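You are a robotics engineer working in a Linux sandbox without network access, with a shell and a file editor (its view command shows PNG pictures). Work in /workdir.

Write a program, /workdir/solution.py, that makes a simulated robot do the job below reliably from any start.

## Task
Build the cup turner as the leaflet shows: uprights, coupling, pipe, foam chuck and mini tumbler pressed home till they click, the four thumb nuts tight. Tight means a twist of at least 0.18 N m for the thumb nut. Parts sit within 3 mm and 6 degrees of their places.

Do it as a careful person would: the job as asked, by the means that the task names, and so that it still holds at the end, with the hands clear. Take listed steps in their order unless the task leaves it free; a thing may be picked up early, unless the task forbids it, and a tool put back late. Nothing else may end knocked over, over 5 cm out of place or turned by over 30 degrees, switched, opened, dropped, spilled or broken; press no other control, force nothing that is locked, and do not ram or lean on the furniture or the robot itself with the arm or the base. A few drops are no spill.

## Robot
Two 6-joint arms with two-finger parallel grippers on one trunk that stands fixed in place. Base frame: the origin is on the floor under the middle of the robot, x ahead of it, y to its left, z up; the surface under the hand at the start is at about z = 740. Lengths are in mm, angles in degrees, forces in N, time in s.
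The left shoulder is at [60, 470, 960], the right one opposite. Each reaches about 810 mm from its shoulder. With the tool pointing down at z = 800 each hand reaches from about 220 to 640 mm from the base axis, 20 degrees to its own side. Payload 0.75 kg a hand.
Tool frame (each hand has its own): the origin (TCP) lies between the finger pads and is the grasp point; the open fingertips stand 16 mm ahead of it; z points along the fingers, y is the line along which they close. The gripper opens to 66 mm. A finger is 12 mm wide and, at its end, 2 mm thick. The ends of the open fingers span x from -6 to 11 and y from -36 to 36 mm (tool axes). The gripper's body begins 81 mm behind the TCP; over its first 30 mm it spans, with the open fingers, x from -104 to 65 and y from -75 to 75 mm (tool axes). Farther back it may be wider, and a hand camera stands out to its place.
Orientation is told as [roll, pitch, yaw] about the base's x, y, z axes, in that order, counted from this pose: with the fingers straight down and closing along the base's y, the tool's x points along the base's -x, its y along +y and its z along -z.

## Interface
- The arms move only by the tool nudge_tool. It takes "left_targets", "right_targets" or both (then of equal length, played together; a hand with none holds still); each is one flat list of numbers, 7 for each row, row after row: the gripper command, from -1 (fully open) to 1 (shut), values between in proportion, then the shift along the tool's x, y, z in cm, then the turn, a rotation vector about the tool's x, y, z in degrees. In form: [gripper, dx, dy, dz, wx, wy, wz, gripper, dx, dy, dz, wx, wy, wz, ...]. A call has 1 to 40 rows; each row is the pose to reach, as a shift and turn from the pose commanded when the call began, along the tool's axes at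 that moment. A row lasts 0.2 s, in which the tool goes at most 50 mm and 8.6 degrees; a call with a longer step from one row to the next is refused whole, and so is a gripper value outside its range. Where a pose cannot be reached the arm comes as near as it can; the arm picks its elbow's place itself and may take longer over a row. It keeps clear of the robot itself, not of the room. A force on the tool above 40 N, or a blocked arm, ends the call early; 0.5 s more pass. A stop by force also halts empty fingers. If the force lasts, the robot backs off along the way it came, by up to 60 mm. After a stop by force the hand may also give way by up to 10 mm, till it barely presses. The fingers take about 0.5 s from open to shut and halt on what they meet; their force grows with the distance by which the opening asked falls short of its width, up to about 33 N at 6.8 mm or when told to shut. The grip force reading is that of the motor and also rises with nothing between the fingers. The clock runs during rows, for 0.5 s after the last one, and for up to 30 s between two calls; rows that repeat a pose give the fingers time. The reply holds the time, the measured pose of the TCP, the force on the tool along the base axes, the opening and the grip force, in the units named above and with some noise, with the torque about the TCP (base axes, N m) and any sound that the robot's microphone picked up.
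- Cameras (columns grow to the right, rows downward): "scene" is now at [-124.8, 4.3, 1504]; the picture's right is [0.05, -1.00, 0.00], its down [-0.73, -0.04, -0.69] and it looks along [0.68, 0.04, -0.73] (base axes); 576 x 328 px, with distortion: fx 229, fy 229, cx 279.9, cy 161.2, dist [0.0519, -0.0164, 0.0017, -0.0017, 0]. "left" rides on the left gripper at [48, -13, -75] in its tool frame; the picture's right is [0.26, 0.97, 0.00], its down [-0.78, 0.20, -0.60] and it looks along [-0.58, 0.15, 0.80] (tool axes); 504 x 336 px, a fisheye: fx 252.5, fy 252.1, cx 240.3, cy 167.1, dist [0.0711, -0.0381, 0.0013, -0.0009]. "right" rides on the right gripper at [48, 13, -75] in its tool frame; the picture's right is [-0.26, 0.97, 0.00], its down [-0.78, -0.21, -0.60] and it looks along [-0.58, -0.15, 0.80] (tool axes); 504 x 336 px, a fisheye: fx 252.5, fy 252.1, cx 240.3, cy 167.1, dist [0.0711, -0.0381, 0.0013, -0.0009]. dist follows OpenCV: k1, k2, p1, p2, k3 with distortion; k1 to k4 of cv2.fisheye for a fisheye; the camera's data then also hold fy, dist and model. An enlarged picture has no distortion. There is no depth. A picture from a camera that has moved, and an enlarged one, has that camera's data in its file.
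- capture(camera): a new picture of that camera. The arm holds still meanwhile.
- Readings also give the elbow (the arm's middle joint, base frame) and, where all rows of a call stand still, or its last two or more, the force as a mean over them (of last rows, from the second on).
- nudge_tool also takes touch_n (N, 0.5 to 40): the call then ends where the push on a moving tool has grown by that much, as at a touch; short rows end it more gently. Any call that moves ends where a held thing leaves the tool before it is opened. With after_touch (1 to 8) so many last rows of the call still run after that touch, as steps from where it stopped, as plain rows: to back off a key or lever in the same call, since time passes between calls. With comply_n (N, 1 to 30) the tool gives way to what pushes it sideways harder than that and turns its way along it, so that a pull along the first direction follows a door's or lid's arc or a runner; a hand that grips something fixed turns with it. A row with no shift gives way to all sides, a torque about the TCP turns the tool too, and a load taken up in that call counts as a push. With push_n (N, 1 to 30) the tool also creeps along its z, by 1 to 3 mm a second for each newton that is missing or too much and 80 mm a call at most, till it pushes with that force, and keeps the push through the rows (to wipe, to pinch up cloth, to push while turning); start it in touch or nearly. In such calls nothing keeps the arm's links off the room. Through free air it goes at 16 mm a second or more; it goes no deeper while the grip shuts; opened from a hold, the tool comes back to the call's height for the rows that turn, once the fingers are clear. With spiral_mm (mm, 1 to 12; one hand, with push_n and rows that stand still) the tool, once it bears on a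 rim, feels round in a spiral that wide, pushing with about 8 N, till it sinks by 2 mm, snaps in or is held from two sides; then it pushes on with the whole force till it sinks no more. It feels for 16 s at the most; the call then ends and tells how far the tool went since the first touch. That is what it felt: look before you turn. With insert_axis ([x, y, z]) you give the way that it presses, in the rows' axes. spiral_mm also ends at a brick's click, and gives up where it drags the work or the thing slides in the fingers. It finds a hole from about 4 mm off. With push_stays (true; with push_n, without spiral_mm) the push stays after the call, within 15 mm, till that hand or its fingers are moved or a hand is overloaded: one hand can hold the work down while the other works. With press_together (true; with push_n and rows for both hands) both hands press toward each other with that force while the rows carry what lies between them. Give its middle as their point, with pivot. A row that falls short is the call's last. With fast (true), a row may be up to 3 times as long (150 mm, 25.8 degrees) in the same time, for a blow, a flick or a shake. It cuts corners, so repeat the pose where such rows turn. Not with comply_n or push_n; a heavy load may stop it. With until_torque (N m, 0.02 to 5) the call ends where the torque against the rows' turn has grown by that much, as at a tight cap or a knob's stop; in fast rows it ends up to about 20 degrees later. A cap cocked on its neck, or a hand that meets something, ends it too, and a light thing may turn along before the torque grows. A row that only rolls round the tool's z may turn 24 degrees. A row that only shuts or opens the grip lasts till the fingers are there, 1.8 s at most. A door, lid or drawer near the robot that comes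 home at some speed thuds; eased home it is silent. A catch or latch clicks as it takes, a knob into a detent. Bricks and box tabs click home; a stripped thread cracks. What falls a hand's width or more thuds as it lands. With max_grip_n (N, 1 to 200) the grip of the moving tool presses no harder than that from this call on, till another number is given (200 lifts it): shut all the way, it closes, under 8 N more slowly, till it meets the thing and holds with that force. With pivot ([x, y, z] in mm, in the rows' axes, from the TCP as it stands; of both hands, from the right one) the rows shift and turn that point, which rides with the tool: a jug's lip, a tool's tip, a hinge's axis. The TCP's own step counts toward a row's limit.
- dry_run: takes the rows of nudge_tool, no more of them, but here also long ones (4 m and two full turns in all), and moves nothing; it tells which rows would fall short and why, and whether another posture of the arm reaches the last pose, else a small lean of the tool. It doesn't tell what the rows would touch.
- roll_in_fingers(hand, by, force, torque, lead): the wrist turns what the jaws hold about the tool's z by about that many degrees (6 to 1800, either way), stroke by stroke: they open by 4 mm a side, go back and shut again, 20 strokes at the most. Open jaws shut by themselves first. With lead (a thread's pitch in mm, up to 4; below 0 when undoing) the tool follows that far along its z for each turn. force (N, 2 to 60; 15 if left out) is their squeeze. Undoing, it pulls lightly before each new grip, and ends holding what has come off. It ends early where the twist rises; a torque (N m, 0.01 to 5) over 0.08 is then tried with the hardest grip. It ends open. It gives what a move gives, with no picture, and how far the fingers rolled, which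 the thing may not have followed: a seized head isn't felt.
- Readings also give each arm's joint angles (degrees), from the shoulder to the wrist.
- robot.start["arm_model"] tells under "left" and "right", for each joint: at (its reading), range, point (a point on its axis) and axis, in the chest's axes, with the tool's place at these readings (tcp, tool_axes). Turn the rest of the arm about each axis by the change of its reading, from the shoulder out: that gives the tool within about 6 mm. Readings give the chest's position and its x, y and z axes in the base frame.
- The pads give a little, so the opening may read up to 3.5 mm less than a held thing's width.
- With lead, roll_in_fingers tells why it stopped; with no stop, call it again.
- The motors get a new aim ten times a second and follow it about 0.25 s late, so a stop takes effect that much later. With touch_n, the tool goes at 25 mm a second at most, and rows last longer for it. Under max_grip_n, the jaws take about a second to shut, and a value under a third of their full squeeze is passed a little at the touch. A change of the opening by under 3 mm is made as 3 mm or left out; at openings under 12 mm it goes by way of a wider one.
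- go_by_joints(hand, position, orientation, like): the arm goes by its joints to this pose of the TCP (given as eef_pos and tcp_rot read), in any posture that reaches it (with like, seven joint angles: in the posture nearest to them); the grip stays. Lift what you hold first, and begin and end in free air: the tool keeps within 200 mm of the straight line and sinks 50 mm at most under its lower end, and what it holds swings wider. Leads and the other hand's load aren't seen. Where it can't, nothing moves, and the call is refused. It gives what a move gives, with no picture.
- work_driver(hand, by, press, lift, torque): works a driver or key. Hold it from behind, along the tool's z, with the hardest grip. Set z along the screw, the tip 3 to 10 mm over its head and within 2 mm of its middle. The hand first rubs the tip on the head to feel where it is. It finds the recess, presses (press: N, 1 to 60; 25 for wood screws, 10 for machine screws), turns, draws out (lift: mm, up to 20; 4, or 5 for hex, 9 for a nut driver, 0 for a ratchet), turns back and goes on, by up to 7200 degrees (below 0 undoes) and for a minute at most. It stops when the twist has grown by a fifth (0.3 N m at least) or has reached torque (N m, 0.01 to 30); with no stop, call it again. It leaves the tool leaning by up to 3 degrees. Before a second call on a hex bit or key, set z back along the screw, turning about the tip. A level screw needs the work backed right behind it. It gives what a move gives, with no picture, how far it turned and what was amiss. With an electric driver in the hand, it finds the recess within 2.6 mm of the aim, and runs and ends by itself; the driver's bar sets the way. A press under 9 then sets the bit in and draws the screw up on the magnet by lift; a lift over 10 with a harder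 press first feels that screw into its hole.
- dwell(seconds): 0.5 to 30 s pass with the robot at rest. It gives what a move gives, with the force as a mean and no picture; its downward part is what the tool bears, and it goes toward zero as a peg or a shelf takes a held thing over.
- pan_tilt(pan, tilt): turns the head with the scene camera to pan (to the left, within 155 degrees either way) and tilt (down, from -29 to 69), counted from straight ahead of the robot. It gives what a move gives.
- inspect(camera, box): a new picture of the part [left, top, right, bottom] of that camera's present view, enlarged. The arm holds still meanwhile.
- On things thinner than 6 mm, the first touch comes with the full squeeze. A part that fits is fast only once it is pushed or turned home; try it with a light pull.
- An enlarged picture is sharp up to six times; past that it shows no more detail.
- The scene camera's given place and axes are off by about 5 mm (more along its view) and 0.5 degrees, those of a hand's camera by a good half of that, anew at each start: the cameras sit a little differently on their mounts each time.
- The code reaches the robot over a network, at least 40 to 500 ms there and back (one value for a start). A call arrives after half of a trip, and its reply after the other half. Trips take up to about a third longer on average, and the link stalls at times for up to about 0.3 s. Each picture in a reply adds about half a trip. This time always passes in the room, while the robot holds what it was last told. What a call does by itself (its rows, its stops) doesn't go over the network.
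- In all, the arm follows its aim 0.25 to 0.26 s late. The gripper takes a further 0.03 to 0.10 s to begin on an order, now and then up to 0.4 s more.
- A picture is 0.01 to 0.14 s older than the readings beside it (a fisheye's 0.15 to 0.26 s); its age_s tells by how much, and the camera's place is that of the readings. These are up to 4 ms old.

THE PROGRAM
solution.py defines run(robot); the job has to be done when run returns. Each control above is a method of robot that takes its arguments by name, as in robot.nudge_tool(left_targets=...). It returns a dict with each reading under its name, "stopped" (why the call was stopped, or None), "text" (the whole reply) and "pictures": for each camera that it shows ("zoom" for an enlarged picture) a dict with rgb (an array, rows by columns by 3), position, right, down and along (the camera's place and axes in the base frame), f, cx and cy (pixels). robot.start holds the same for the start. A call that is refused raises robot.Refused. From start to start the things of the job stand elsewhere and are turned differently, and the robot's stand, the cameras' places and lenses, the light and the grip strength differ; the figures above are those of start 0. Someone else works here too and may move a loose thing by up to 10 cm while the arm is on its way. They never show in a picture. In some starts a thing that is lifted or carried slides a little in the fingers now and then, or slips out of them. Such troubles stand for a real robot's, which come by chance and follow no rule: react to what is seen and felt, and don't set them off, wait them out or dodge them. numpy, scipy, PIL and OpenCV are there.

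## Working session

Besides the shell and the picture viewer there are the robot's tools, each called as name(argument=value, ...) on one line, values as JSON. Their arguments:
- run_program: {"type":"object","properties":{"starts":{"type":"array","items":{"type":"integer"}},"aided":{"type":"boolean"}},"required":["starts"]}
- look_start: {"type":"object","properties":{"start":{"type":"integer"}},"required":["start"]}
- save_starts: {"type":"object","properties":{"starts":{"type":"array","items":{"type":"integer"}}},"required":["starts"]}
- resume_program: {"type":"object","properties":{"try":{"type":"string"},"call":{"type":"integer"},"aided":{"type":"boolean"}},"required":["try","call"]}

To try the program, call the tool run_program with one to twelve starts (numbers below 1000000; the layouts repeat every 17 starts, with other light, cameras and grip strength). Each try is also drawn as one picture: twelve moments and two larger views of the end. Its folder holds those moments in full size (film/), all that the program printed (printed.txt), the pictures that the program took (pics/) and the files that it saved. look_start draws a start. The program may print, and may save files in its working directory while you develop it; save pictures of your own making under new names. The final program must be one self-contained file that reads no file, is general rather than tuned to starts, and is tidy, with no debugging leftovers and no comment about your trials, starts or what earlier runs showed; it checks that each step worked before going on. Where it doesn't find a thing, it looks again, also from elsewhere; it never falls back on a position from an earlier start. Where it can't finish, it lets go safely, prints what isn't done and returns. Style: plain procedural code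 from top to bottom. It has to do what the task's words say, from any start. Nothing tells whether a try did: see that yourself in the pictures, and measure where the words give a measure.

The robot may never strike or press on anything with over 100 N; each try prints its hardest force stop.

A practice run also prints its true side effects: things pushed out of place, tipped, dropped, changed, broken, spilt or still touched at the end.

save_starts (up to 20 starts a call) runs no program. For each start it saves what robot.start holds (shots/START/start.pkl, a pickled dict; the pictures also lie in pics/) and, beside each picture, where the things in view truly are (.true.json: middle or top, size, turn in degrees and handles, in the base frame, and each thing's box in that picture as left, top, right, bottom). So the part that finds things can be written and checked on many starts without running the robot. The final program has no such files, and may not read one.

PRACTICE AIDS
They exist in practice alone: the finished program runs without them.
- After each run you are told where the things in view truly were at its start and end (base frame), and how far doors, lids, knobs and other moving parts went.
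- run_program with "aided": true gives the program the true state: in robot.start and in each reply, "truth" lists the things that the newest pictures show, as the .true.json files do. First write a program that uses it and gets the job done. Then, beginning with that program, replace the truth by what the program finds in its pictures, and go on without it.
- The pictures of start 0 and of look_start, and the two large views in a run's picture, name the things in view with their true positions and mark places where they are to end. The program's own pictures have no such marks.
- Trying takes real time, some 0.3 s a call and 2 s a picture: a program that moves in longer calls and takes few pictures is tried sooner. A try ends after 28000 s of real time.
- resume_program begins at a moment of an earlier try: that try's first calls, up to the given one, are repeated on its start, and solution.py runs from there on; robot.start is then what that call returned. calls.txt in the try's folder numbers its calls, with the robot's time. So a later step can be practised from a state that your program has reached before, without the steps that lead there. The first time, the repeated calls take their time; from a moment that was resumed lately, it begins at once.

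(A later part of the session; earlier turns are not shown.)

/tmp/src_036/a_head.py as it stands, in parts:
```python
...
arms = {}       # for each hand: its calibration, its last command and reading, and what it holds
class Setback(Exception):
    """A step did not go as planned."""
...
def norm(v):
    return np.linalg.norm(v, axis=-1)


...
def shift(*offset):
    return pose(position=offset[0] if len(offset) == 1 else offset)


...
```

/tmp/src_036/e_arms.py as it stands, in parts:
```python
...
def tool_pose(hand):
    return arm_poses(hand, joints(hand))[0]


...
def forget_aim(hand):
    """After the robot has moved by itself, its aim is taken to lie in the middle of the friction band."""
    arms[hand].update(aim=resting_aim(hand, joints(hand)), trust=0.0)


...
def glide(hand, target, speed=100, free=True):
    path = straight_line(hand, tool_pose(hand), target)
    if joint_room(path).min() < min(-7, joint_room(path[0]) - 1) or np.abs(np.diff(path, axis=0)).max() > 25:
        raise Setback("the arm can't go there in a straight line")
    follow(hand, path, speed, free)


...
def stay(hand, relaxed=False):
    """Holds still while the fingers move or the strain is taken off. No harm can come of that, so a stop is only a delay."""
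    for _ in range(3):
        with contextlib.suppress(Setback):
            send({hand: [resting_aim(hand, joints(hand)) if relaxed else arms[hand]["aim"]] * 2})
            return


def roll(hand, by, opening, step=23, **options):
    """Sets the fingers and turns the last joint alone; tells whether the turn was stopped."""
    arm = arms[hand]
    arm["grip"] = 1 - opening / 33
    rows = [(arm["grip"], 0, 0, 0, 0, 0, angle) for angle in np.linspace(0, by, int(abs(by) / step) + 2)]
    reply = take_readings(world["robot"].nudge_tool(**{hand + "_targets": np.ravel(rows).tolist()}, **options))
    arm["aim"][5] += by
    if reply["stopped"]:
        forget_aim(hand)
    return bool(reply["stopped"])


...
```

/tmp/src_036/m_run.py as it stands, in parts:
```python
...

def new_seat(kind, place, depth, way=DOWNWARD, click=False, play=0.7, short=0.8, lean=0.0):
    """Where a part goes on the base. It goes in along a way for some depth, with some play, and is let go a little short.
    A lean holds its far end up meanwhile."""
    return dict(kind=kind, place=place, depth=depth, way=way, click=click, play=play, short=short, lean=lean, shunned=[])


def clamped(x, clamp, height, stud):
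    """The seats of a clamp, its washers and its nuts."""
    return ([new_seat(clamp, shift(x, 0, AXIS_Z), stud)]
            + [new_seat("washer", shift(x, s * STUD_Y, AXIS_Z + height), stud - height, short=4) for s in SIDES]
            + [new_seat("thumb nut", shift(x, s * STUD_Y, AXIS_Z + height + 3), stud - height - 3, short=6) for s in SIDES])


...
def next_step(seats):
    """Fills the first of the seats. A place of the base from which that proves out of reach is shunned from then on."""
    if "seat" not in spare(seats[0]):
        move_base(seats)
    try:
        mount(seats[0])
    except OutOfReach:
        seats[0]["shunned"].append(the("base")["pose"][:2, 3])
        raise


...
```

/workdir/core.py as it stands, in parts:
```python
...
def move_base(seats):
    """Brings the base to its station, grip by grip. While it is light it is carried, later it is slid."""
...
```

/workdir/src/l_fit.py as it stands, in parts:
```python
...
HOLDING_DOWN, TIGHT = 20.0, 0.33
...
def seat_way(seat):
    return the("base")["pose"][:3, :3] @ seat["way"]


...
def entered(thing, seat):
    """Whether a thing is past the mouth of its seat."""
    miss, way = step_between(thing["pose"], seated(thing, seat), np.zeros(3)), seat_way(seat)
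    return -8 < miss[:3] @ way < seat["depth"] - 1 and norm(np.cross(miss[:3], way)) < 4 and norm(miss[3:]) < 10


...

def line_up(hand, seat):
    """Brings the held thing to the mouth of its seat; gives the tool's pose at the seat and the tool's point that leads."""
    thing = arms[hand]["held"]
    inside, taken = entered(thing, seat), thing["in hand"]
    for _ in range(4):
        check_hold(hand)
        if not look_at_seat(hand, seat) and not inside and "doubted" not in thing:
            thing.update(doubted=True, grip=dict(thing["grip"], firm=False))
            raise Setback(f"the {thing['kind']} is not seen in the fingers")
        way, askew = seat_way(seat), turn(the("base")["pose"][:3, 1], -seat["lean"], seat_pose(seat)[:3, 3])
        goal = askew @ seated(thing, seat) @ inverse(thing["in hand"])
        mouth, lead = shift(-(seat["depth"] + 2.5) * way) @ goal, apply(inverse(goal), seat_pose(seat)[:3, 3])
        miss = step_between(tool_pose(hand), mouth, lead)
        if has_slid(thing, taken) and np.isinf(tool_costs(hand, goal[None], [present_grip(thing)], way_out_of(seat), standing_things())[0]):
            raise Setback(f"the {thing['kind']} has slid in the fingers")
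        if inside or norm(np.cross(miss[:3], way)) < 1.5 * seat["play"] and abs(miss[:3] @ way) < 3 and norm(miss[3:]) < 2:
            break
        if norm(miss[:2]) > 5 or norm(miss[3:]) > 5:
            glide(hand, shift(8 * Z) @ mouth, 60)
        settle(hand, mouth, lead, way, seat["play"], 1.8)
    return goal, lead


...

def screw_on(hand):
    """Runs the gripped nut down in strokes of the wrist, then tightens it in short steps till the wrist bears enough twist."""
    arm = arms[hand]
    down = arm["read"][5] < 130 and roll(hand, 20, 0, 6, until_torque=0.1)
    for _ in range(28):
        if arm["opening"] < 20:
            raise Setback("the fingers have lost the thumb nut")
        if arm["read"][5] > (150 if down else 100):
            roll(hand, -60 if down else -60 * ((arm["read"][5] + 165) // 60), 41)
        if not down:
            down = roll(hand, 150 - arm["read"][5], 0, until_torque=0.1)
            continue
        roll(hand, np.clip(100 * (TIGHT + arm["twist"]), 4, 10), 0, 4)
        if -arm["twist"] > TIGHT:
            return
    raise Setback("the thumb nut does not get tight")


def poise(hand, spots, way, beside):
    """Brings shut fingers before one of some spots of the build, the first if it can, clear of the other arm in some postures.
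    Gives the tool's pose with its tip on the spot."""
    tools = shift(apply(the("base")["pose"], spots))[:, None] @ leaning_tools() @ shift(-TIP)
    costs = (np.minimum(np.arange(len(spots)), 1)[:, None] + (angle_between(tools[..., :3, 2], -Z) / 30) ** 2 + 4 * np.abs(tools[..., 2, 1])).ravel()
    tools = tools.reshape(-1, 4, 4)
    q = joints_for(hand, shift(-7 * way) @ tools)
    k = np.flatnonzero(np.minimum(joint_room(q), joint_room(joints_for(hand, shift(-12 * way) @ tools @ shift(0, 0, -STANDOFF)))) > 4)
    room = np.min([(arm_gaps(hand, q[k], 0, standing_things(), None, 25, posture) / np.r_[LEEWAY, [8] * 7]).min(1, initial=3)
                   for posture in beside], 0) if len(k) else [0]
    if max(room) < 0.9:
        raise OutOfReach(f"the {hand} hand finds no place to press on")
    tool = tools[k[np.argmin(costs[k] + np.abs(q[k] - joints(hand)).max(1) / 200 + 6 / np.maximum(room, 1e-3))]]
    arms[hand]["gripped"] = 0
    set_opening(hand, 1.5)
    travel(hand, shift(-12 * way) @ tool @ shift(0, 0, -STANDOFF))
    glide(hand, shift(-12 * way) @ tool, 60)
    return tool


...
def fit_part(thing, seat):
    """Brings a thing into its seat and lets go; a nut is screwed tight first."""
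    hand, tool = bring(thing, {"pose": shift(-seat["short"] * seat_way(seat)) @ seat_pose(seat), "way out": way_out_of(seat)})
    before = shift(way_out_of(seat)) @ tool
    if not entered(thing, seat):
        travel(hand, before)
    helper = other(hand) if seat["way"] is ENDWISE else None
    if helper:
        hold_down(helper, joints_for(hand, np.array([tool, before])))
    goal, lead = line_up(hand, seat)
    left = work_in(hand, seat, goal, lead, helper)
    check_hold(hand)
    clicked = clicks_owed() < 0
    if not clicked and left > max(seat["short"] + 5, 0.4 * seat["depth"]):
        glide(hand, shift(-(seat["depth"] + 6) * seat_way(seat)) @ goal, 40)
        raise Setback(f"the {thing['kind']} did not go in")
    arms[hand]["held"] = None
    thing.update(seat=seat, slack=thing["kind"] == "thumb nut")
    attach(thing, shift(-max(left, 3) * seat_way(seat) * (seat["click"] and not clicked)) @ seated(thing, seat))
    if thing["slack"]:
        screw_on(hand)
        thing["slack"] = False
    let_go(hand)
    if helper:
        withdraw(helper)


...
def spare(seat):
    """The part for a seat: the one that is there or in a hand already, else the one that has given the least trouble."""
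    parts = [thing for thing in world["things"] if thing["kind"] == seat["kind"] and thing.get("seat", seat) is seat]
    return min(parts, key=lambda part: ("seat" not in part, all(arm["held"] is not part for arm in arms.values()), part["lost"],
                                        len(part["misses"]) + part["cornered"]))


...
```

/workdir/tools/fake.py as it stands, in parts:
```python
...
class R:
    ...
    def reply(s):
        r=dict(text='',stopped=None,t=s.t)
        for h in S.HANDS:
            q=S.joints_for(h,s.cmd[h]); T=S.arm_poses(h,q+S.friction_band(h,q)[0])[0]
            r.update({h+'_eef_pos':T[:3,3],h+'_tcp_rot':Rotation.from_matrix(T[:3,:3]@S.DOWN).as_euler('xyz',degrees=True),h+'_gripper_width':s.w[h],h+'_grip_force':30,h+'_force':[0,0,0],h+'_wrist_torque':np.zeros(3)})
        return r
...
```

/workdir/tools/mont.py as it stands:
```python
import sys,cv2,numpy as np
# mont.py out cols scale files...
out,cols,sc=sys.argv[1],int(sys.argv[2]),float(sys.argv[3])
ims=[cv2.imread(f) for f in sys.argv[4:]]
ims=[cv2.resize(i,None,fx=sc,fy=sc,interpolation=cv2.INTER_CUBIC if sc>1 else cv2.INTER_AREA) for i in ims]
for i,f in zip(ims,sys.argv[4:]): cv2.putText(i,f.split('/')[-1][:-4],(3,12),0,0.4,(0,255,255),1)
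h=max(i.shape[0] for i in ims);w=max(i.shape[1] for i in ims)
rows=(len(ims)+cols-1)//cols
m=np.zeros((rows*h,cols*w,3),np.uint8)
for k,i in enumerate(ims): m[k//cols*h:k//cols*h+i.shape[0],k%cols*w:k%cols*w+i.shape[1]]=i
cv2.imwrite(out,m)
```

```bash
cd /workdir && grep -l crack runs/*/log.txt; sed -n 736,749p runs/037_start47/calls.txt; cat /tmp/crop.py; python3 tools/mont.py /tmp/m.jpg 2 0.7 runs/037_start47/ov/29[0-2].jpg runs/037_start47/ov/296.jpg; grep -n "station\|shut" runs/037_start47/log.txt | cut -c1-120 | head -20
```

```text
736 1580.2 s nudge_tool
737 1581.3 s nudge_tool
738 1582.3 s nudge_tool
739 1585.7 s nudge_tool
740 1585.8 s inspect
741 1587.9 s nudge_tool
742 1589.2 s nudge_tool
743 1590.5 s nudge_tool
744 1591.9 s nudge_tool
745 1593.2 s nudge_tool
746 1595.1 s nudge_tool
747 1599.2 s nudge_tool
748 1599.3 s inspect
749 1602.2 s nudge_tool
import sys,pickle,cv2,numpy as np
sys.path.insert(0,'/workdir'); sys.path.insert(0,'/workdir/tools')
import importlib.util
sp=importlib.util.spec_from_file_location('core','/workdir/core.py'); S=importlib.util.module_from_spec(sp); sp.loader.exec_module(S)
import dev
def crop(fn,model=None,T=None,size=300,k=1.25):
    d=dev.replay(S,fn); v=d['view']; m=model or d.get('model') or S.MODELS[d['kind']]; T=d['fit']['pose'] if T is None else T
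    px=S.project(v,S.apply(T,m['hull'])); c=(px.max(0)+px.min(0))/2; h=(px.max(0)-px.min(0)).max()/2*k; s=size/(2*h)
    A=np.array([[s,0,size/2-s*c[0]],[0,s,size/2-s*c[1]]]); raw=cv2.warpAffine(np.ascontiguousarray(d['pic']['rgb'][...,::-1]),A,(size,size),flags=cv2.INTER_CUBIC)
    ov=raw.copy(); kk=S.visible_edges(v,m,T)
    for p in S.project(v,S.apply(T,m['points'][kk])): cv2.circle(ov,tuple(np.round((A@np.r_[p,1])*8).astype(int)),5,(0,255,255),-1,cv2.LINE_AA,3)
    cv2.putText(raw,fn.split('/')[-1][:-4],(3,12),0,0.45,(0,255,255),1)
    return np.vstack([raw,ov])
if __name__=='__main__':
    cv2.imwrite('/tmp/m.jpg',np.hstack([crop(f'/workdir/runs/{sys.argv[1]}/ov/{int(n):03d}.pkl') for n in sys.argv[2:]]))
96:[53 89s] station [470.  154.  740.2] base [589.2 186.7 740.2] 148
100:[59 123s]   shut tcp [623.7 222.  772.5] F [ 2.3 -0.5  0.2] M [0.19, 0.3, -0.02] w 34.2 g 31.2
102:[65 134s] station [470.3 154.2 740.2] base [470.3 154.2 740.2] -90
107:[73 158s]   shut tcp [ 551.  -266.6  820.6] F [-0.4 -0.3  0.1] M [0.01, 0.05, 0.04] w 6.7 g 31.1
116:[82 190s]   shut tcp [496.2  45.3 948.3] F [-0.3  0.4 -0.1] M [-0.07, 0.02, -0.03] w 6.4 g 31.4
134:[98 221s] station [469.9 153.1 740.2] base [469.9 153.1 740.2] -90
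139:[106 247s]   shut tcp [ 551.7 -302.4  820.4] F [-2.  -0.5  0.1] M [0.03, -0.01, -0.03] w 6.7 g 30.8
148:[114 279s]   shut tcp [495.1  42.5 947.3] F [-0.3  0.8 -0.1] M [-0.12, 0.04, -0.06] w 6.4 g 31.4
169:[132 314s] station [470.5 153.3 740.2] base [470.5 153.3 740.2] -90
174:[138 329s]   shut tcp [ 550.2 -164.6  774.9] F [-0.5 -0.  -0. ] M [0.02, -0.11, -0.02] w 55.0 g 31.3
184:[151 354s]   shut tcp [ 479.9 -386.8  765.2] F [-0.1 -0.1 -0.1] M [0.07, 0.06, 0.01] w 55.0 g 31.0
211:[171 392s] station [467.  153.9 740.2] base [467.  153.9 740.2] -90
216:[177 409s]   shut tcp [653.6 541.5 817.1] F [1.2 0.8 1.1] M [0.12, 0.02, 0.02] w 31.4 g 31.2
225:[191 434s]   shut tcp [621.7 260.4 826.3] F [ 0.6 -0.1  0.2] M [0.0, 0.0, 0.01] w 31.4 g 30.5
256:[217 475s] station [469.5 149.7 740.2] base [469.5 149.7 740.2] -91
261:[226 491s]   shut tcp [684.9 468.7 836.6] F [-6.1  0.  -0.2] M [-0.04, -0.1, 0.0] w 19.2 g 31.0
283:[245 519s] station [467.6 151.2 740.2] base [467.6 151.2 740.2] -91
288:[252 531s]   shut tcp [673.1 401.5 801.3] F [-0.1  0.1 -0.1] M [-0.01, -0.08, -0.02] w 21.1 g 31.2
309:[266 552s] station [468.  150.6 740.2] base [468.  150.6 740.2] -91
315:[271 564s]   shut tcp [576.6 553.3 793.8] F [ 1.1  0.3 -0. ] M [0.0, 0.04, 0.01] w 31.0 g 30.7
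```

View /tmp/m.jpg

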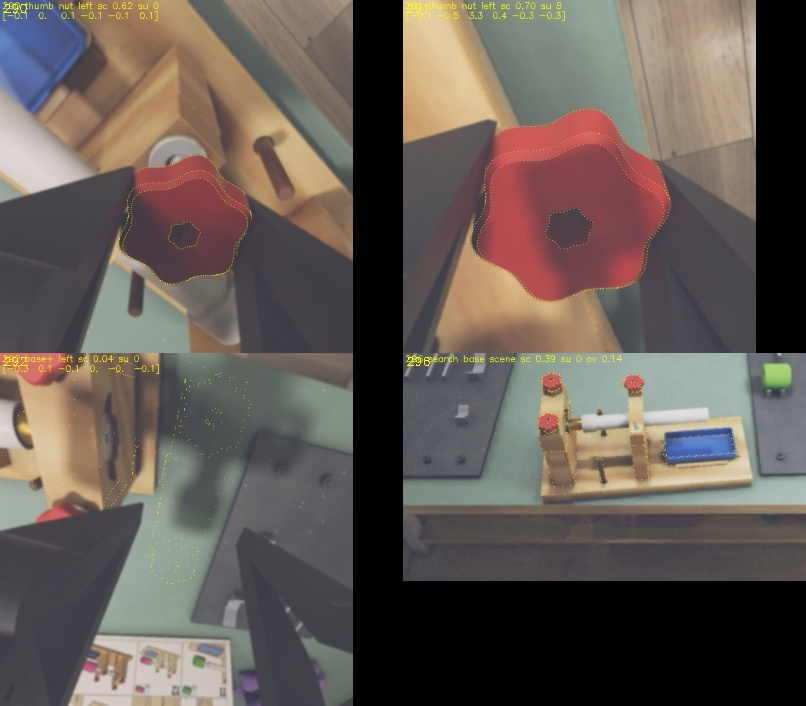

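```bash
cd /workdir && awk '/=== SEAT 0/,/=== SEAT 2/' runs/037_start43/log.txt | cut -c1-210 | head -120
```

```text
[55 97s] === SEAT 0 cord peg
[55 97s] station [314.   40.  740.1] base [481.7  93.3 740.1] -15
[57 129s]   #71 base+ left sc 0.78 su 1 [ 0.  -0.6  0.3  0.1 -0.4  0. ] 0.2s
[58 132s]   settle 1 [ 0.   0.7  0.7  0.   0.2 -0.1]
[61 136s]   settle 2 [ 0.6 -0.   0.5 -0.3 -0.4 -0.1]
[62 138s]   shut tcp [489.6 140.  768.1] F [ 1.7 -0.7  0.3] M [-0.09, 0.2, 0.0] w 34.2 g 32.8
[68 148s]   #72 base+ left sc 0.78 su 2 [ 0.4 -0.1 -1.6  0.4  0.2  0.1] 0.3s
[68 148s] station [311.5  41.4 740.1] base [311.5  41.4 740.1] -90
[68 148s] PLAN cord peg right w 8 firm here tcp [ 418.5 -351.8  819.5] z [0.42, -0.28, -0.87] x [-0.72, 0.49, -0.5] 0.8s
[71 156s]   #73 cord peg right sc 0.70 su 3 [ 0.1 -2.4  1.9 -0.   0.   0.1] TRUE ([416.0, -359.0, 786.0], 86.0, 0) [ 419.9 -354.9  788. ] 0.2s
[72 159s]   settle 1 [-0.2  0.3  1.3  0.2 -0.2 -0.1]
[73 161s]   settle 0 [ 0.2 -0.1  0.   0.2 -0.2 -0.1]
[74 162s]   shut tcp [ 418.9 -354.3  821.5] F [-0.8 -0.  -0.2] M [-0.09, 0.02, 0.01] w 6.5 g 32.9
[75 164s] PLAN cord peg right w 8 firm seat tcp [358.6 106.1 816. ] z [0.35, 0.35, -0.87] x [-0.61, -0.61, -0.5] 1.0s
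[77 169s]   #74 base+ right sc 0.85 su 1 [ 0.1  0.6 -1.2 -0.2 -0.1 -0.1] 0.3s
[77 169s]   #75 cord peg right sc 0.93 su 1 [ 0.3  0.1 -0.5  0.2 -0.4  0. ] TRUE ([356.0, 102.0, 813.0], 165.0, 0) [357.7 106.9 812.4] 0.2s
[77 169s]   held seen True [  -1.4   -1.3    1.4  -59.5   -0.1 -104.2]
[79 173s]   settle 2 [ 0.1 -0.  -0.5 -0.1 -0.3 -0.1]
[80 173s]   #76 base+ right sc 0.80 su 1 [-0.   0.3 -1.2 -0.2 -0.  -0.1] 0.3s
[80 173s]   #77 cord peg right sc 0.91 su 0 [ 0.   0.  -0.2  0.   0.1  0. ] TRUE ([357.0, 103.0, 798.0], 165.0, 0) [359.4 107.7 797.5] 0.2s
[80 173s]   held seen True [  -1.3   -1.4    1.7  -59.7   -0.2 -104.1]
[81 175s]   push n2 f0 miss [ 0.4 -0.3 -1.6  0.  -0.1  0.1] tcp [358.8 106.8 825. ] F [0.4 2.5 3.2]
[82 176s]   push n2 f0 miss [ 0.9 -0.5  0.2 -0.1 -0.2 -0.1] tcp [359.3 106.6 820.2] F [0.5 0.8 1.9]
[83 178s]   push n2 f0 miss [ 0.2 -0.1 -0.4  0.2 -0.1 -0.1] tcp [358.7 106.7 814.9] F [0.6 0.  7.2]
[84 179s]   work_in left 0.2 tcp [359.1 107.3 814.5] F [1.6 5.3 4.8] M [-0.21, 0.16, -0.04] w 6.5 g 33.6
[87 183s]   #78 base+ right sc 0.79 su 2 [-0.4  0.6 -0.3 -0.3  0.4 -0.1] 0.5s
[87 183s]   #79 cord peg right sc 0.78 su 0 [ 0.2  0.1  0.1  0.1 -0.5  0. ] TRUE ([357.0, 104.0, 781.0], 165.0, 0) [359.5 108.3 781. ] 0.2s
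[87 183s]   look_in_seat True 0.78 [ 0.4  0.2  0.   0.2 -0.4  0. ]
[87 183s] SAVED 1 real 266 cpu 52 {'real_nudge_tool': 111, 'n_nudge_tool': 40, 'real_pan_tilt': 1, 'n_pan_tilt': 1, 'real_capture': 1, 'n_capture': 1, 'real_inspect': 71, 'n_inspect': 45}
[87 183s] === SEAT 1 cord peg
[87 183s] station [310.9  42.6 740.1] base [310.9  42.6 740.1] -90
[87 183s] PLAN cord peg right w 8 firm here tcp [ 417.7 -388.9  819.6] z [0.17, -0.19, -0.97] x [-0.63, 0.73, -0.26] 1.2s
[89 190s]   #80 cord peg right sc 0.75 su 3 [-0.1 -2.5  1.5  0.5  0.1  0. ] TRUE ([414.0, -394.0, 786.0], 86.0, 0) [ 417.1 -390.7  787.6] 0.3s
[90 192s]   settle 1 [ 0.7  0.8  0.5  0.2 -0.1  0.2]
[92 195s]   settle 1 [ 0.3 -0.7  0.2  0.  -0.   0.2]
[93 196s]   shut tcp [ 418.  -392.4  821.3] F [0.6 0.6 0.1] M [-0.11, 0.14, -0.02] w 6.6 g 32.7
[94 198s] PLAN cord peg right w 8 firm seat tcp [263.8 109.5 816.3] z [0.13, 0.22, -0.97] x [-0.48, -0.84, -0.26] 1.4s
[96 204s]   #81 base+ right sc 0.52 su 1 [-0.  -1.1 -0.7 -0.2 -0.1 -0.1] 0.4s
[96 204s]   #82 cord peg right sc 0.87 su 1 [ 0.4  0.3 -0.1  0.5 -0.2  0.1] TRUE ([260.0, 103.0, 814.0], -165.0, 1) [261.6 106.9 812.8] 0.2s
[96 204s]   held seen True [ 0.9 -0.8  0.1 11.3 -0.5 43.5]
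[97 207s]   settle 1 [-0.2 -0.4 -0.3  0.  -0.   0.1]
[98 207s]   #83 base+ right sc 0.51 su 5 [-3.2  0.3  1.7  0.1 -0.2  0.3] 0.3s
[98 207s]   #84 cord peg right sc 0.83 su 0 [ 0.1  0.  -0.2 -0.   0.1 -0. ] TRUE ([261.0, 103.0, 799.0], -165.0, 0) [262.9 106.9 798.1] 0.2s
[98 207s]   held seen True [ 0.8 -0.9  0.3 11.3 -0.4 43.5]
[101 212s]   settle 3 [-0.  -0.3  0.6 -0.1  0.8 -0.1]
[102 212s]   #85 base+ right sc 0.52 su 2 [-0.2 -0.2  1.8  0.1 -0.2 -0. ] 0.3s
[102 212s]   #86 cord peg right sc 0.82 su 0 [ 0.  0. -0. -0. -0.  0.] TRUE ([258.0, 103.0, 803.0], -165.0, 1) [260.  106.8 801.8] 0.2s
[102 212s]   held seen True [ 0.8 -0.9  0.3 11.3 -0.4 43.5]
[103 214s]   push n2 f0 miss [-0.3 -0.  -0.  -0.  -0.1  0.4] tcp [259.4 108.2 830.8] F [2.1 4.2 0. ]
[104 215s]   push n2 f0 miss [ 0.8  1.9  2.9  0.5 -0.3  0.1] tcp [260.2 109.4 828.7] F [-0.8 -4.2  8.2]
[105 216s]   push n2 f0 miss [ 1.   2.7  5.   0.8 -0.3  0. ] tcp [260.4 110.  828.7] F [-0.2 -1.8  7.9]
[106 220s]   push n13 f4 miss [1.  0.2 0.9 0.  0.  0.1] tcp [260.8 108.4 828.6] F [-3.1 -9.3  5.4]
[107 221s]   push n1 f4 miss [ 2.3  2.3  2.1  0.5 -0.3 -0.1] tcp [261.7 109.8 828.2] F [ 0.9  0.9 11. ]
[108 225s]   push n13 f8 miss [ 1.4  0.8  0.6  0.1 -0.1  0. ] tcp [261.  108.9 827.8] F [-2.7 -7.6  9.7]
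[109 226s]   push n1 f8 miss [ 1.5  1.3  2.3  0.1 -0.2 -0.1] tcp [261.1 109.4 827.6] F [3.6 4.6 9.7]
[110 227s]   work_in left 9.9 tcp [261.  109.9 827.7] F [ 1.  -0.8  0.5] M [-0.03, -0.05, 0.04] w 6.5 g 32.9
[111 229s] PRINT Setback: the cord peg did not go in.
[113 231s] station [307.8  41.7 740.1] base [307.8  41.7 740.1] -90
[113 231s] PLAN cord peg right w 8 firm seat tcp [260.1 108.4 816.6] z [0.13, 0.22, -0.97] x [-0.48, -0.84, -0.25] 1.4s
[115 234s]   #87 base+ right sc 0.49 su 2 [-0.  -0.   2.   0.1 -0.2  0.1] 0.4s
[115 234s]   #88 cord peg right sc 0.88 su 7 [-1.2 -2.2 -0.5 -4.4  1.9  0. ] TRUE ([256.0, 102.0, 817.0], -165.0, 6) [258.5 105.4 814.4] 0.2s
[115 234s]   held seen True [ 0.7 -0.7  1.  13.6  4.  42.8]
[117 238s]   settle 2 [-0.4 -0.  -0.9 -0.1 -0.2  0.2]
[118 238s]   #89 base+ right sc 0.53 su 3 [-1.3 -0.3  2.2  0.1 -0.3 -0.1] 0.4s
[118 238s]   #90 cord peg right sc 0.87 su 0 [ 0.   0.1  0.1 -0.2  0.2 -0. ] TRUE ([257.0, 103.0, 804.0], -164.0, 1) [259.1 107.1 800.9] 0.2s
[118 238s]   held seen True [ 0.5 -0.7  1.  13.6  4.2 42.8]
[119 240s]   push n2 f0 miss [ 0.2 -1.3 -2.6 -0.3 -0.2 -0.2] tcp [258.5 106.4 827.9] F [ 0.5 -0.5  5.3]
[120 241s]   push n2 f0 miss [ 1.9  1.4  4.8  0.4 -0.1 -0.1] tcp [260.3 108.3 827.8] F [-0.1 -2.3  8.9]
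[121 243s]   push n2 f4 miss [ 2.3  1.4  2.5  0.4 -0.4 -0.1] tcp [260.3 108.3 827.7] F [ 1.8  6.6 14.4]
[122 244s]   push n2 f8 miss [ 2.   1.5  2.5  0.4 -0.3 -0.2] tcp [260.2 108.5 827.7] F [ 0.1 -5.7  9.1]
[123 245s]   work_in left 9.2 tcp [260.  108.6 827.6] F [-0.2 -0.7 -0.2] M [0.02, -0.02, 0.01] w 6.5 g 32.0
[124 247s] PRINT Setback: the cord peg did not go in.
[126 249s] station [306.8  41.5 740.1] base [306.8  41.5 740.1] -90
[126 249s] PLAN cord peg right w 8 firm seat tcp [258.6 107.6 817.2] z [-0.0, 0.34, -0.94] x [-0.0, -0.94, -0.34] 1.3s
[128 252s]   #91 base+ right sc 0.64 su 4 [ 3.6 -0.5 -0.2 -0.3 -0.2 -0.3] 0.3s
[128 252s]   #92 cord peg right sc 0.81 su 2 [ 0.  -1.1 -0.4 -2.7 -0.1  0. ] TRUE ([258.0, 102.0, 817.0], -135.0, 4) [259.1 106.2 814.2] 0.1s
[128 252s]   held seen True [ 0.2 -0.7  1.6 14.7  6.8 42.5]
[133 260s]   settle 5 [ 0.  -0.3  0.6  0.   0.2  0.1]
[134 260s]   #93 base+ right sc 0.69 su 1 [ 0.3  0.6 -0.4 -0.3 -0.2  0.1] 0.3s
[134 260s]   #94 cord peg right sc 0.78 su 0 [-0.   0.2  0.1 -0.6  0.2  0. ] TRUE ([261.0, 102.0, 803.0], -134.0, 1) [262.8 106.8 799.6] 0.2s
[134 260s]   held seen True [-0.3 -0.8  1.7 14.7  7.4 42.4]
[135 262s]   push n2 f0 miss [-0.4 -1.  -1.9  0.1  0.1  0.1] tcp [262.3 105.9 827.7] F [1.7 4.9 0.8]
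[136 264s]   push n2 f0 miss [ 0.3  1.2 -1.2  0.3 -0.1 -0. ] tcp [262.8 107.7 821.5] F [-1.4 -4.9  1.4]
[137 265s]   push n2 f0 miss [ 0.5  0.6 -0.3  0.1 -0.1 -0. ] tcp [263.  107.3 816.2] F [0.2 0.9 2.3]
[138 266s]   work_in left 0.3 tcp [262.7 107.4 815.8] F [ 2.3  6.4 -1.3] M [-0.07, -0.01, 0.05] w 6.5 g 33.2
[141 270s]   #95 base+ right sc 0.70 su 2 [ 0.1  0.9 -0.5 -0.4 -0.1  0.2] 0.5s
[141 270s]   #96 cord peg right sc 0.76 su 1 [ 0.1  0.6 -0.5  0.1  0.  -0.1] TRUE ([262.0, 104.0, 781.0], -134.0, 0) [263.1 108.2 780.2] 0.2s
[141 270s]   look_in_seat True 0.76 [ 0.5  0.4  0.   0.1 -0.1 -0.1]
[141 270s] SAVED 2 real 385 cpu 65 {'real_nudge_tool': 194, 'n_nudge_tool': 85, 'real_pan_tilt': 1, 'n_pan_tilt': 1, 'real_capture': 1, 'n_capture': 1, 'real_inspect': 84, 'n_inspect': 54}
[141 270s] === SEAT 2 drip pan
```

```bash
cd /workdir && python3 tools/mont.py /tmp/m.jpg 2 1.0 runs/037_start43/ov/081.jpg runs/037_start43/ov/083.jpg runs/037_start43/ov/089.jpg runs/037_start43/ov/093.jpg
```

```text
(no output)
```

View /tmp/m.jpg

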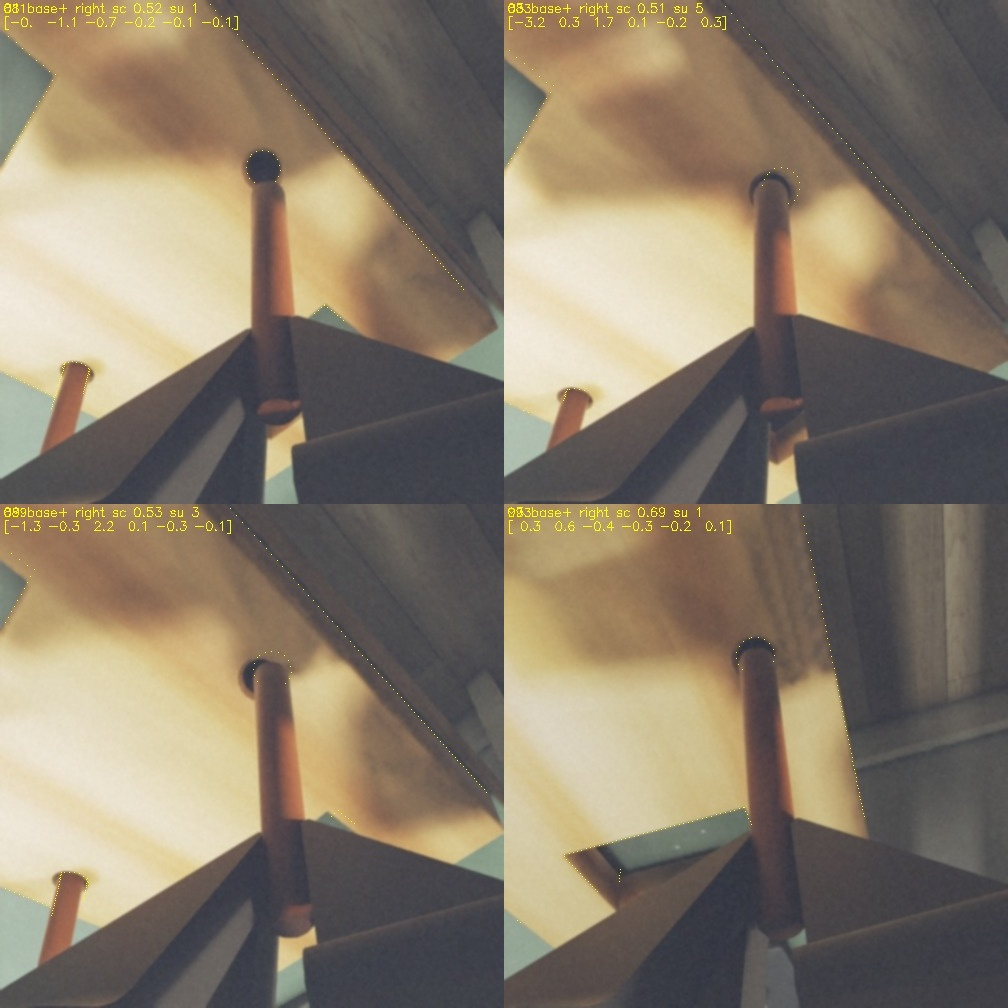

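```bash
cd /workdir && rm -rf /tmp/src_037 && cp -r src /tmp/src_037 && python3 - <<'F'
import sys; sys.path.insert(0,'/tmp'); from ed import *
sub('src/e_arms.py','''    arm["aim"][5] += by
    if reply["stopped"]:
        forget_aim(hand)
    return''','''    arm["aim"][5] += by
    if reply["stopped"]:
        arm.update(aim=arm["read"], trust=0.0)
        stay(hand, relaxed=True)
    return''')
sub('src/l_fit.py','''def line_up(hand, seat):
    """Brings the held thing to the mouth of its seat; gives the tool's pose at the seat and the tool's point that leads."""
    thing = arms[hand]["held"]
    inside, taken = entered(thing, seat), thing["in hand"]
    for _ in range(4):''','''def back_out(hand, seat, goal):
    """Draws the held thing clear of its seat. A nut is turned back first, in case its thread has caught."""
    if seat["kind"] == "thumb nut":
        roll(hand, -min(50, arms[hand]["read"][5] + 162), 0)
    glide(hand, shift(-(seat["depth"] + 6 + seat["beside"]) * seat_way(seat)) @ goal, 40)


def line_up(hand, seat):
    """Brings the held thing to the mouth of its seat; gives the tool's pose at the seat and the tool's point that leads."""
    thing = arms[hand]["held"]
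    inside, taken = entered(thing, seat), thing["in hand"]
    for attempt in range(4):''')
sub('src/l_fit.py','''        if norm(miss[:2]) > 5 or norm(miss[3:]) > 5:
            glide(hand, shift(8 * Z) @ mouth, 60)
''','''        if seat["beside"] and miss[:3] @ way > 2.5:
            if attempt:
                back_out(hand, seat, goal)
            glide(hand, shift(seat["beside"] * the("base")["pose"][:3, 0]) @ mouth, 40)
        elif norm(miss[:2]) > 5 or norm(miss[3:]) > 5:
            glide(hand, shift(8 * Z) @ mouth, 60)
''')
cut('src/l_fit.py','def screw_on(hand):','def poise(','''def regrip(hand, height):
    """Opens the fingers, turns them back by whole flats of the nut and brings them to their height again."""
    roll(hand, -60 * ((arms[hand]["read"][5] + 165) // 60), 41)
    for _ in range(3):
        rise = height - tool_pose(hand)[2, 3]
        if abs(rise) > 2.5:
            glide(hand, shift(rise * Z) @ tool_pose(hand), 30)


def tighten(hand):
    """Turns the nut on in short steps for as long as it resists; tells whether the wrist came to bear enough twist."""
    for step in range(9):
        roll(hand, np.clip(100 * (TIGHT + arms[hand]["twist"]), 4, 10), 0, 4)
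        twist = -arms[hand]["twist"]
        if twist > TIGHT or step > 2 and twist < 0.12:
            break
    return twist > 0.85 * TIGHT


def screw_on(hand, height):
    """Runs the gripped nut down in strokes of the wrist. Where it resists, it is gripped anew and tightened."""
    arm = arms[hand]
    down = roll(hand, min(20, 160 - arm["read"][5]), 0, 6, until_torque=0.1)
    for _ in range(16):
        if arm["opening"] < 20:
            raise Setback("the fingers have lost the thumb nut")
        if down or arm["read"][5] > 100:
            regrip(hand, height)
        if down and tighten(hand):
            return
        down = roll(hand, 150 - arm["read"][5], 0, until_torque=0.1)
    raise Setback("the thumb nut does not get tight")


''')
sub('src/l_fit.py','''        glide(hand, shift(-(seat["depth"] + 6) * seat_way(seat)) @ goal, 40)
        raise''','''        thing["failed"].append(goal)
        back_out(hand, seat, goal)
        raise''')
sub('src/l_fit.py','        screw_on(hand)\n','        screw_on(hand, goal[2, 3] + 4.5)\n')
sub('src/m_run.py','''short=0.8, lean=0.0):
    """Where a part goes on the base. It goes in along a way for some depth, with some play, and is let go a little short.
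    A lean holds its far end up meanwhile."""
    return dict(kind=kind, place=place, depth=depth, way=way, click=click, play=play, short=short, lean=lean, shunned=[])''','''short=0.8, lean=0.0, beside=0.0):
    """Where a part goes on the base. It goes in along a way for some depth, with some play, and is let go a little short.
    A lean holds its far end up meanwhile. What may catch on its way down comes down beside the mouth."""
    return dict(kind=kind, place=place, depth=depth, way=way, click=click, play=play, short=short, lean=lean, beside=beside, shunned=[])''')
sub('src/m_run.py','stud - height - 3, short=6)','stud - height - 3, short=6, beside=8)')
sub('src/m_run.py','''    if "seat" not in spare(seats[0]):
        move_base(seats)''','''    thing = spare(seats[0])
    if "seat" not in thing and (seats[0]["shunned"] or not is_held(thing)):
        move_base(seats)''')
sub('src/l_fit.py','all(arm["held"] is not part for arm in arms.values())','not is_held(part)')
F
grep -n 'arm\["held"\] is\|\["held"\] is' src/*.py; cat src/a_head.py | sed -n 1,40p
```

```text
src/i_grips.py:178:    holder = next((hand for hand in HANDS if arms[hand]["held"] is thing), None)
src/j_handle.py:203:        if arms[hand]["held"] is thing:
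"""Builds the cup turner in the order of its leaflet.

Lengths are in mm and angles in degrees. A pose is a 4 x 4 matrix; most helpers also take stacks of poses.
Every part has a solid model, whose edges are fitted to enlarged pictures to tell where the part is.
"""
import contextlib
import itertools

import cv2
import numpy as np
from scipy.spatial import ConvexHull
from scipy.spatial.transform import Rotation

X, Y, Z = np.eye(3)
HANDS = ("left", "right")

world = {}      # the robot, the table, the cameras' data and the list of things
arms = {}       # for each hand: its calibration, its last command and reading, and what it holds


class Setback(Exception):
    """A step did not go as planned."""


class OutOfReach(Setback):
    """No hand can do what is needed from where things stand."""


class Lost(Setback):
    """A thing is not where it was thought to be; raising this marks it as lost."""

    def __init__(self, message, thing):
        super().__init__(message)
        thing["lost"] = True


# ---------------------------------------------------------------- poses

def norm(v):
    return np.linalg.norm(v, axis=-1)
```

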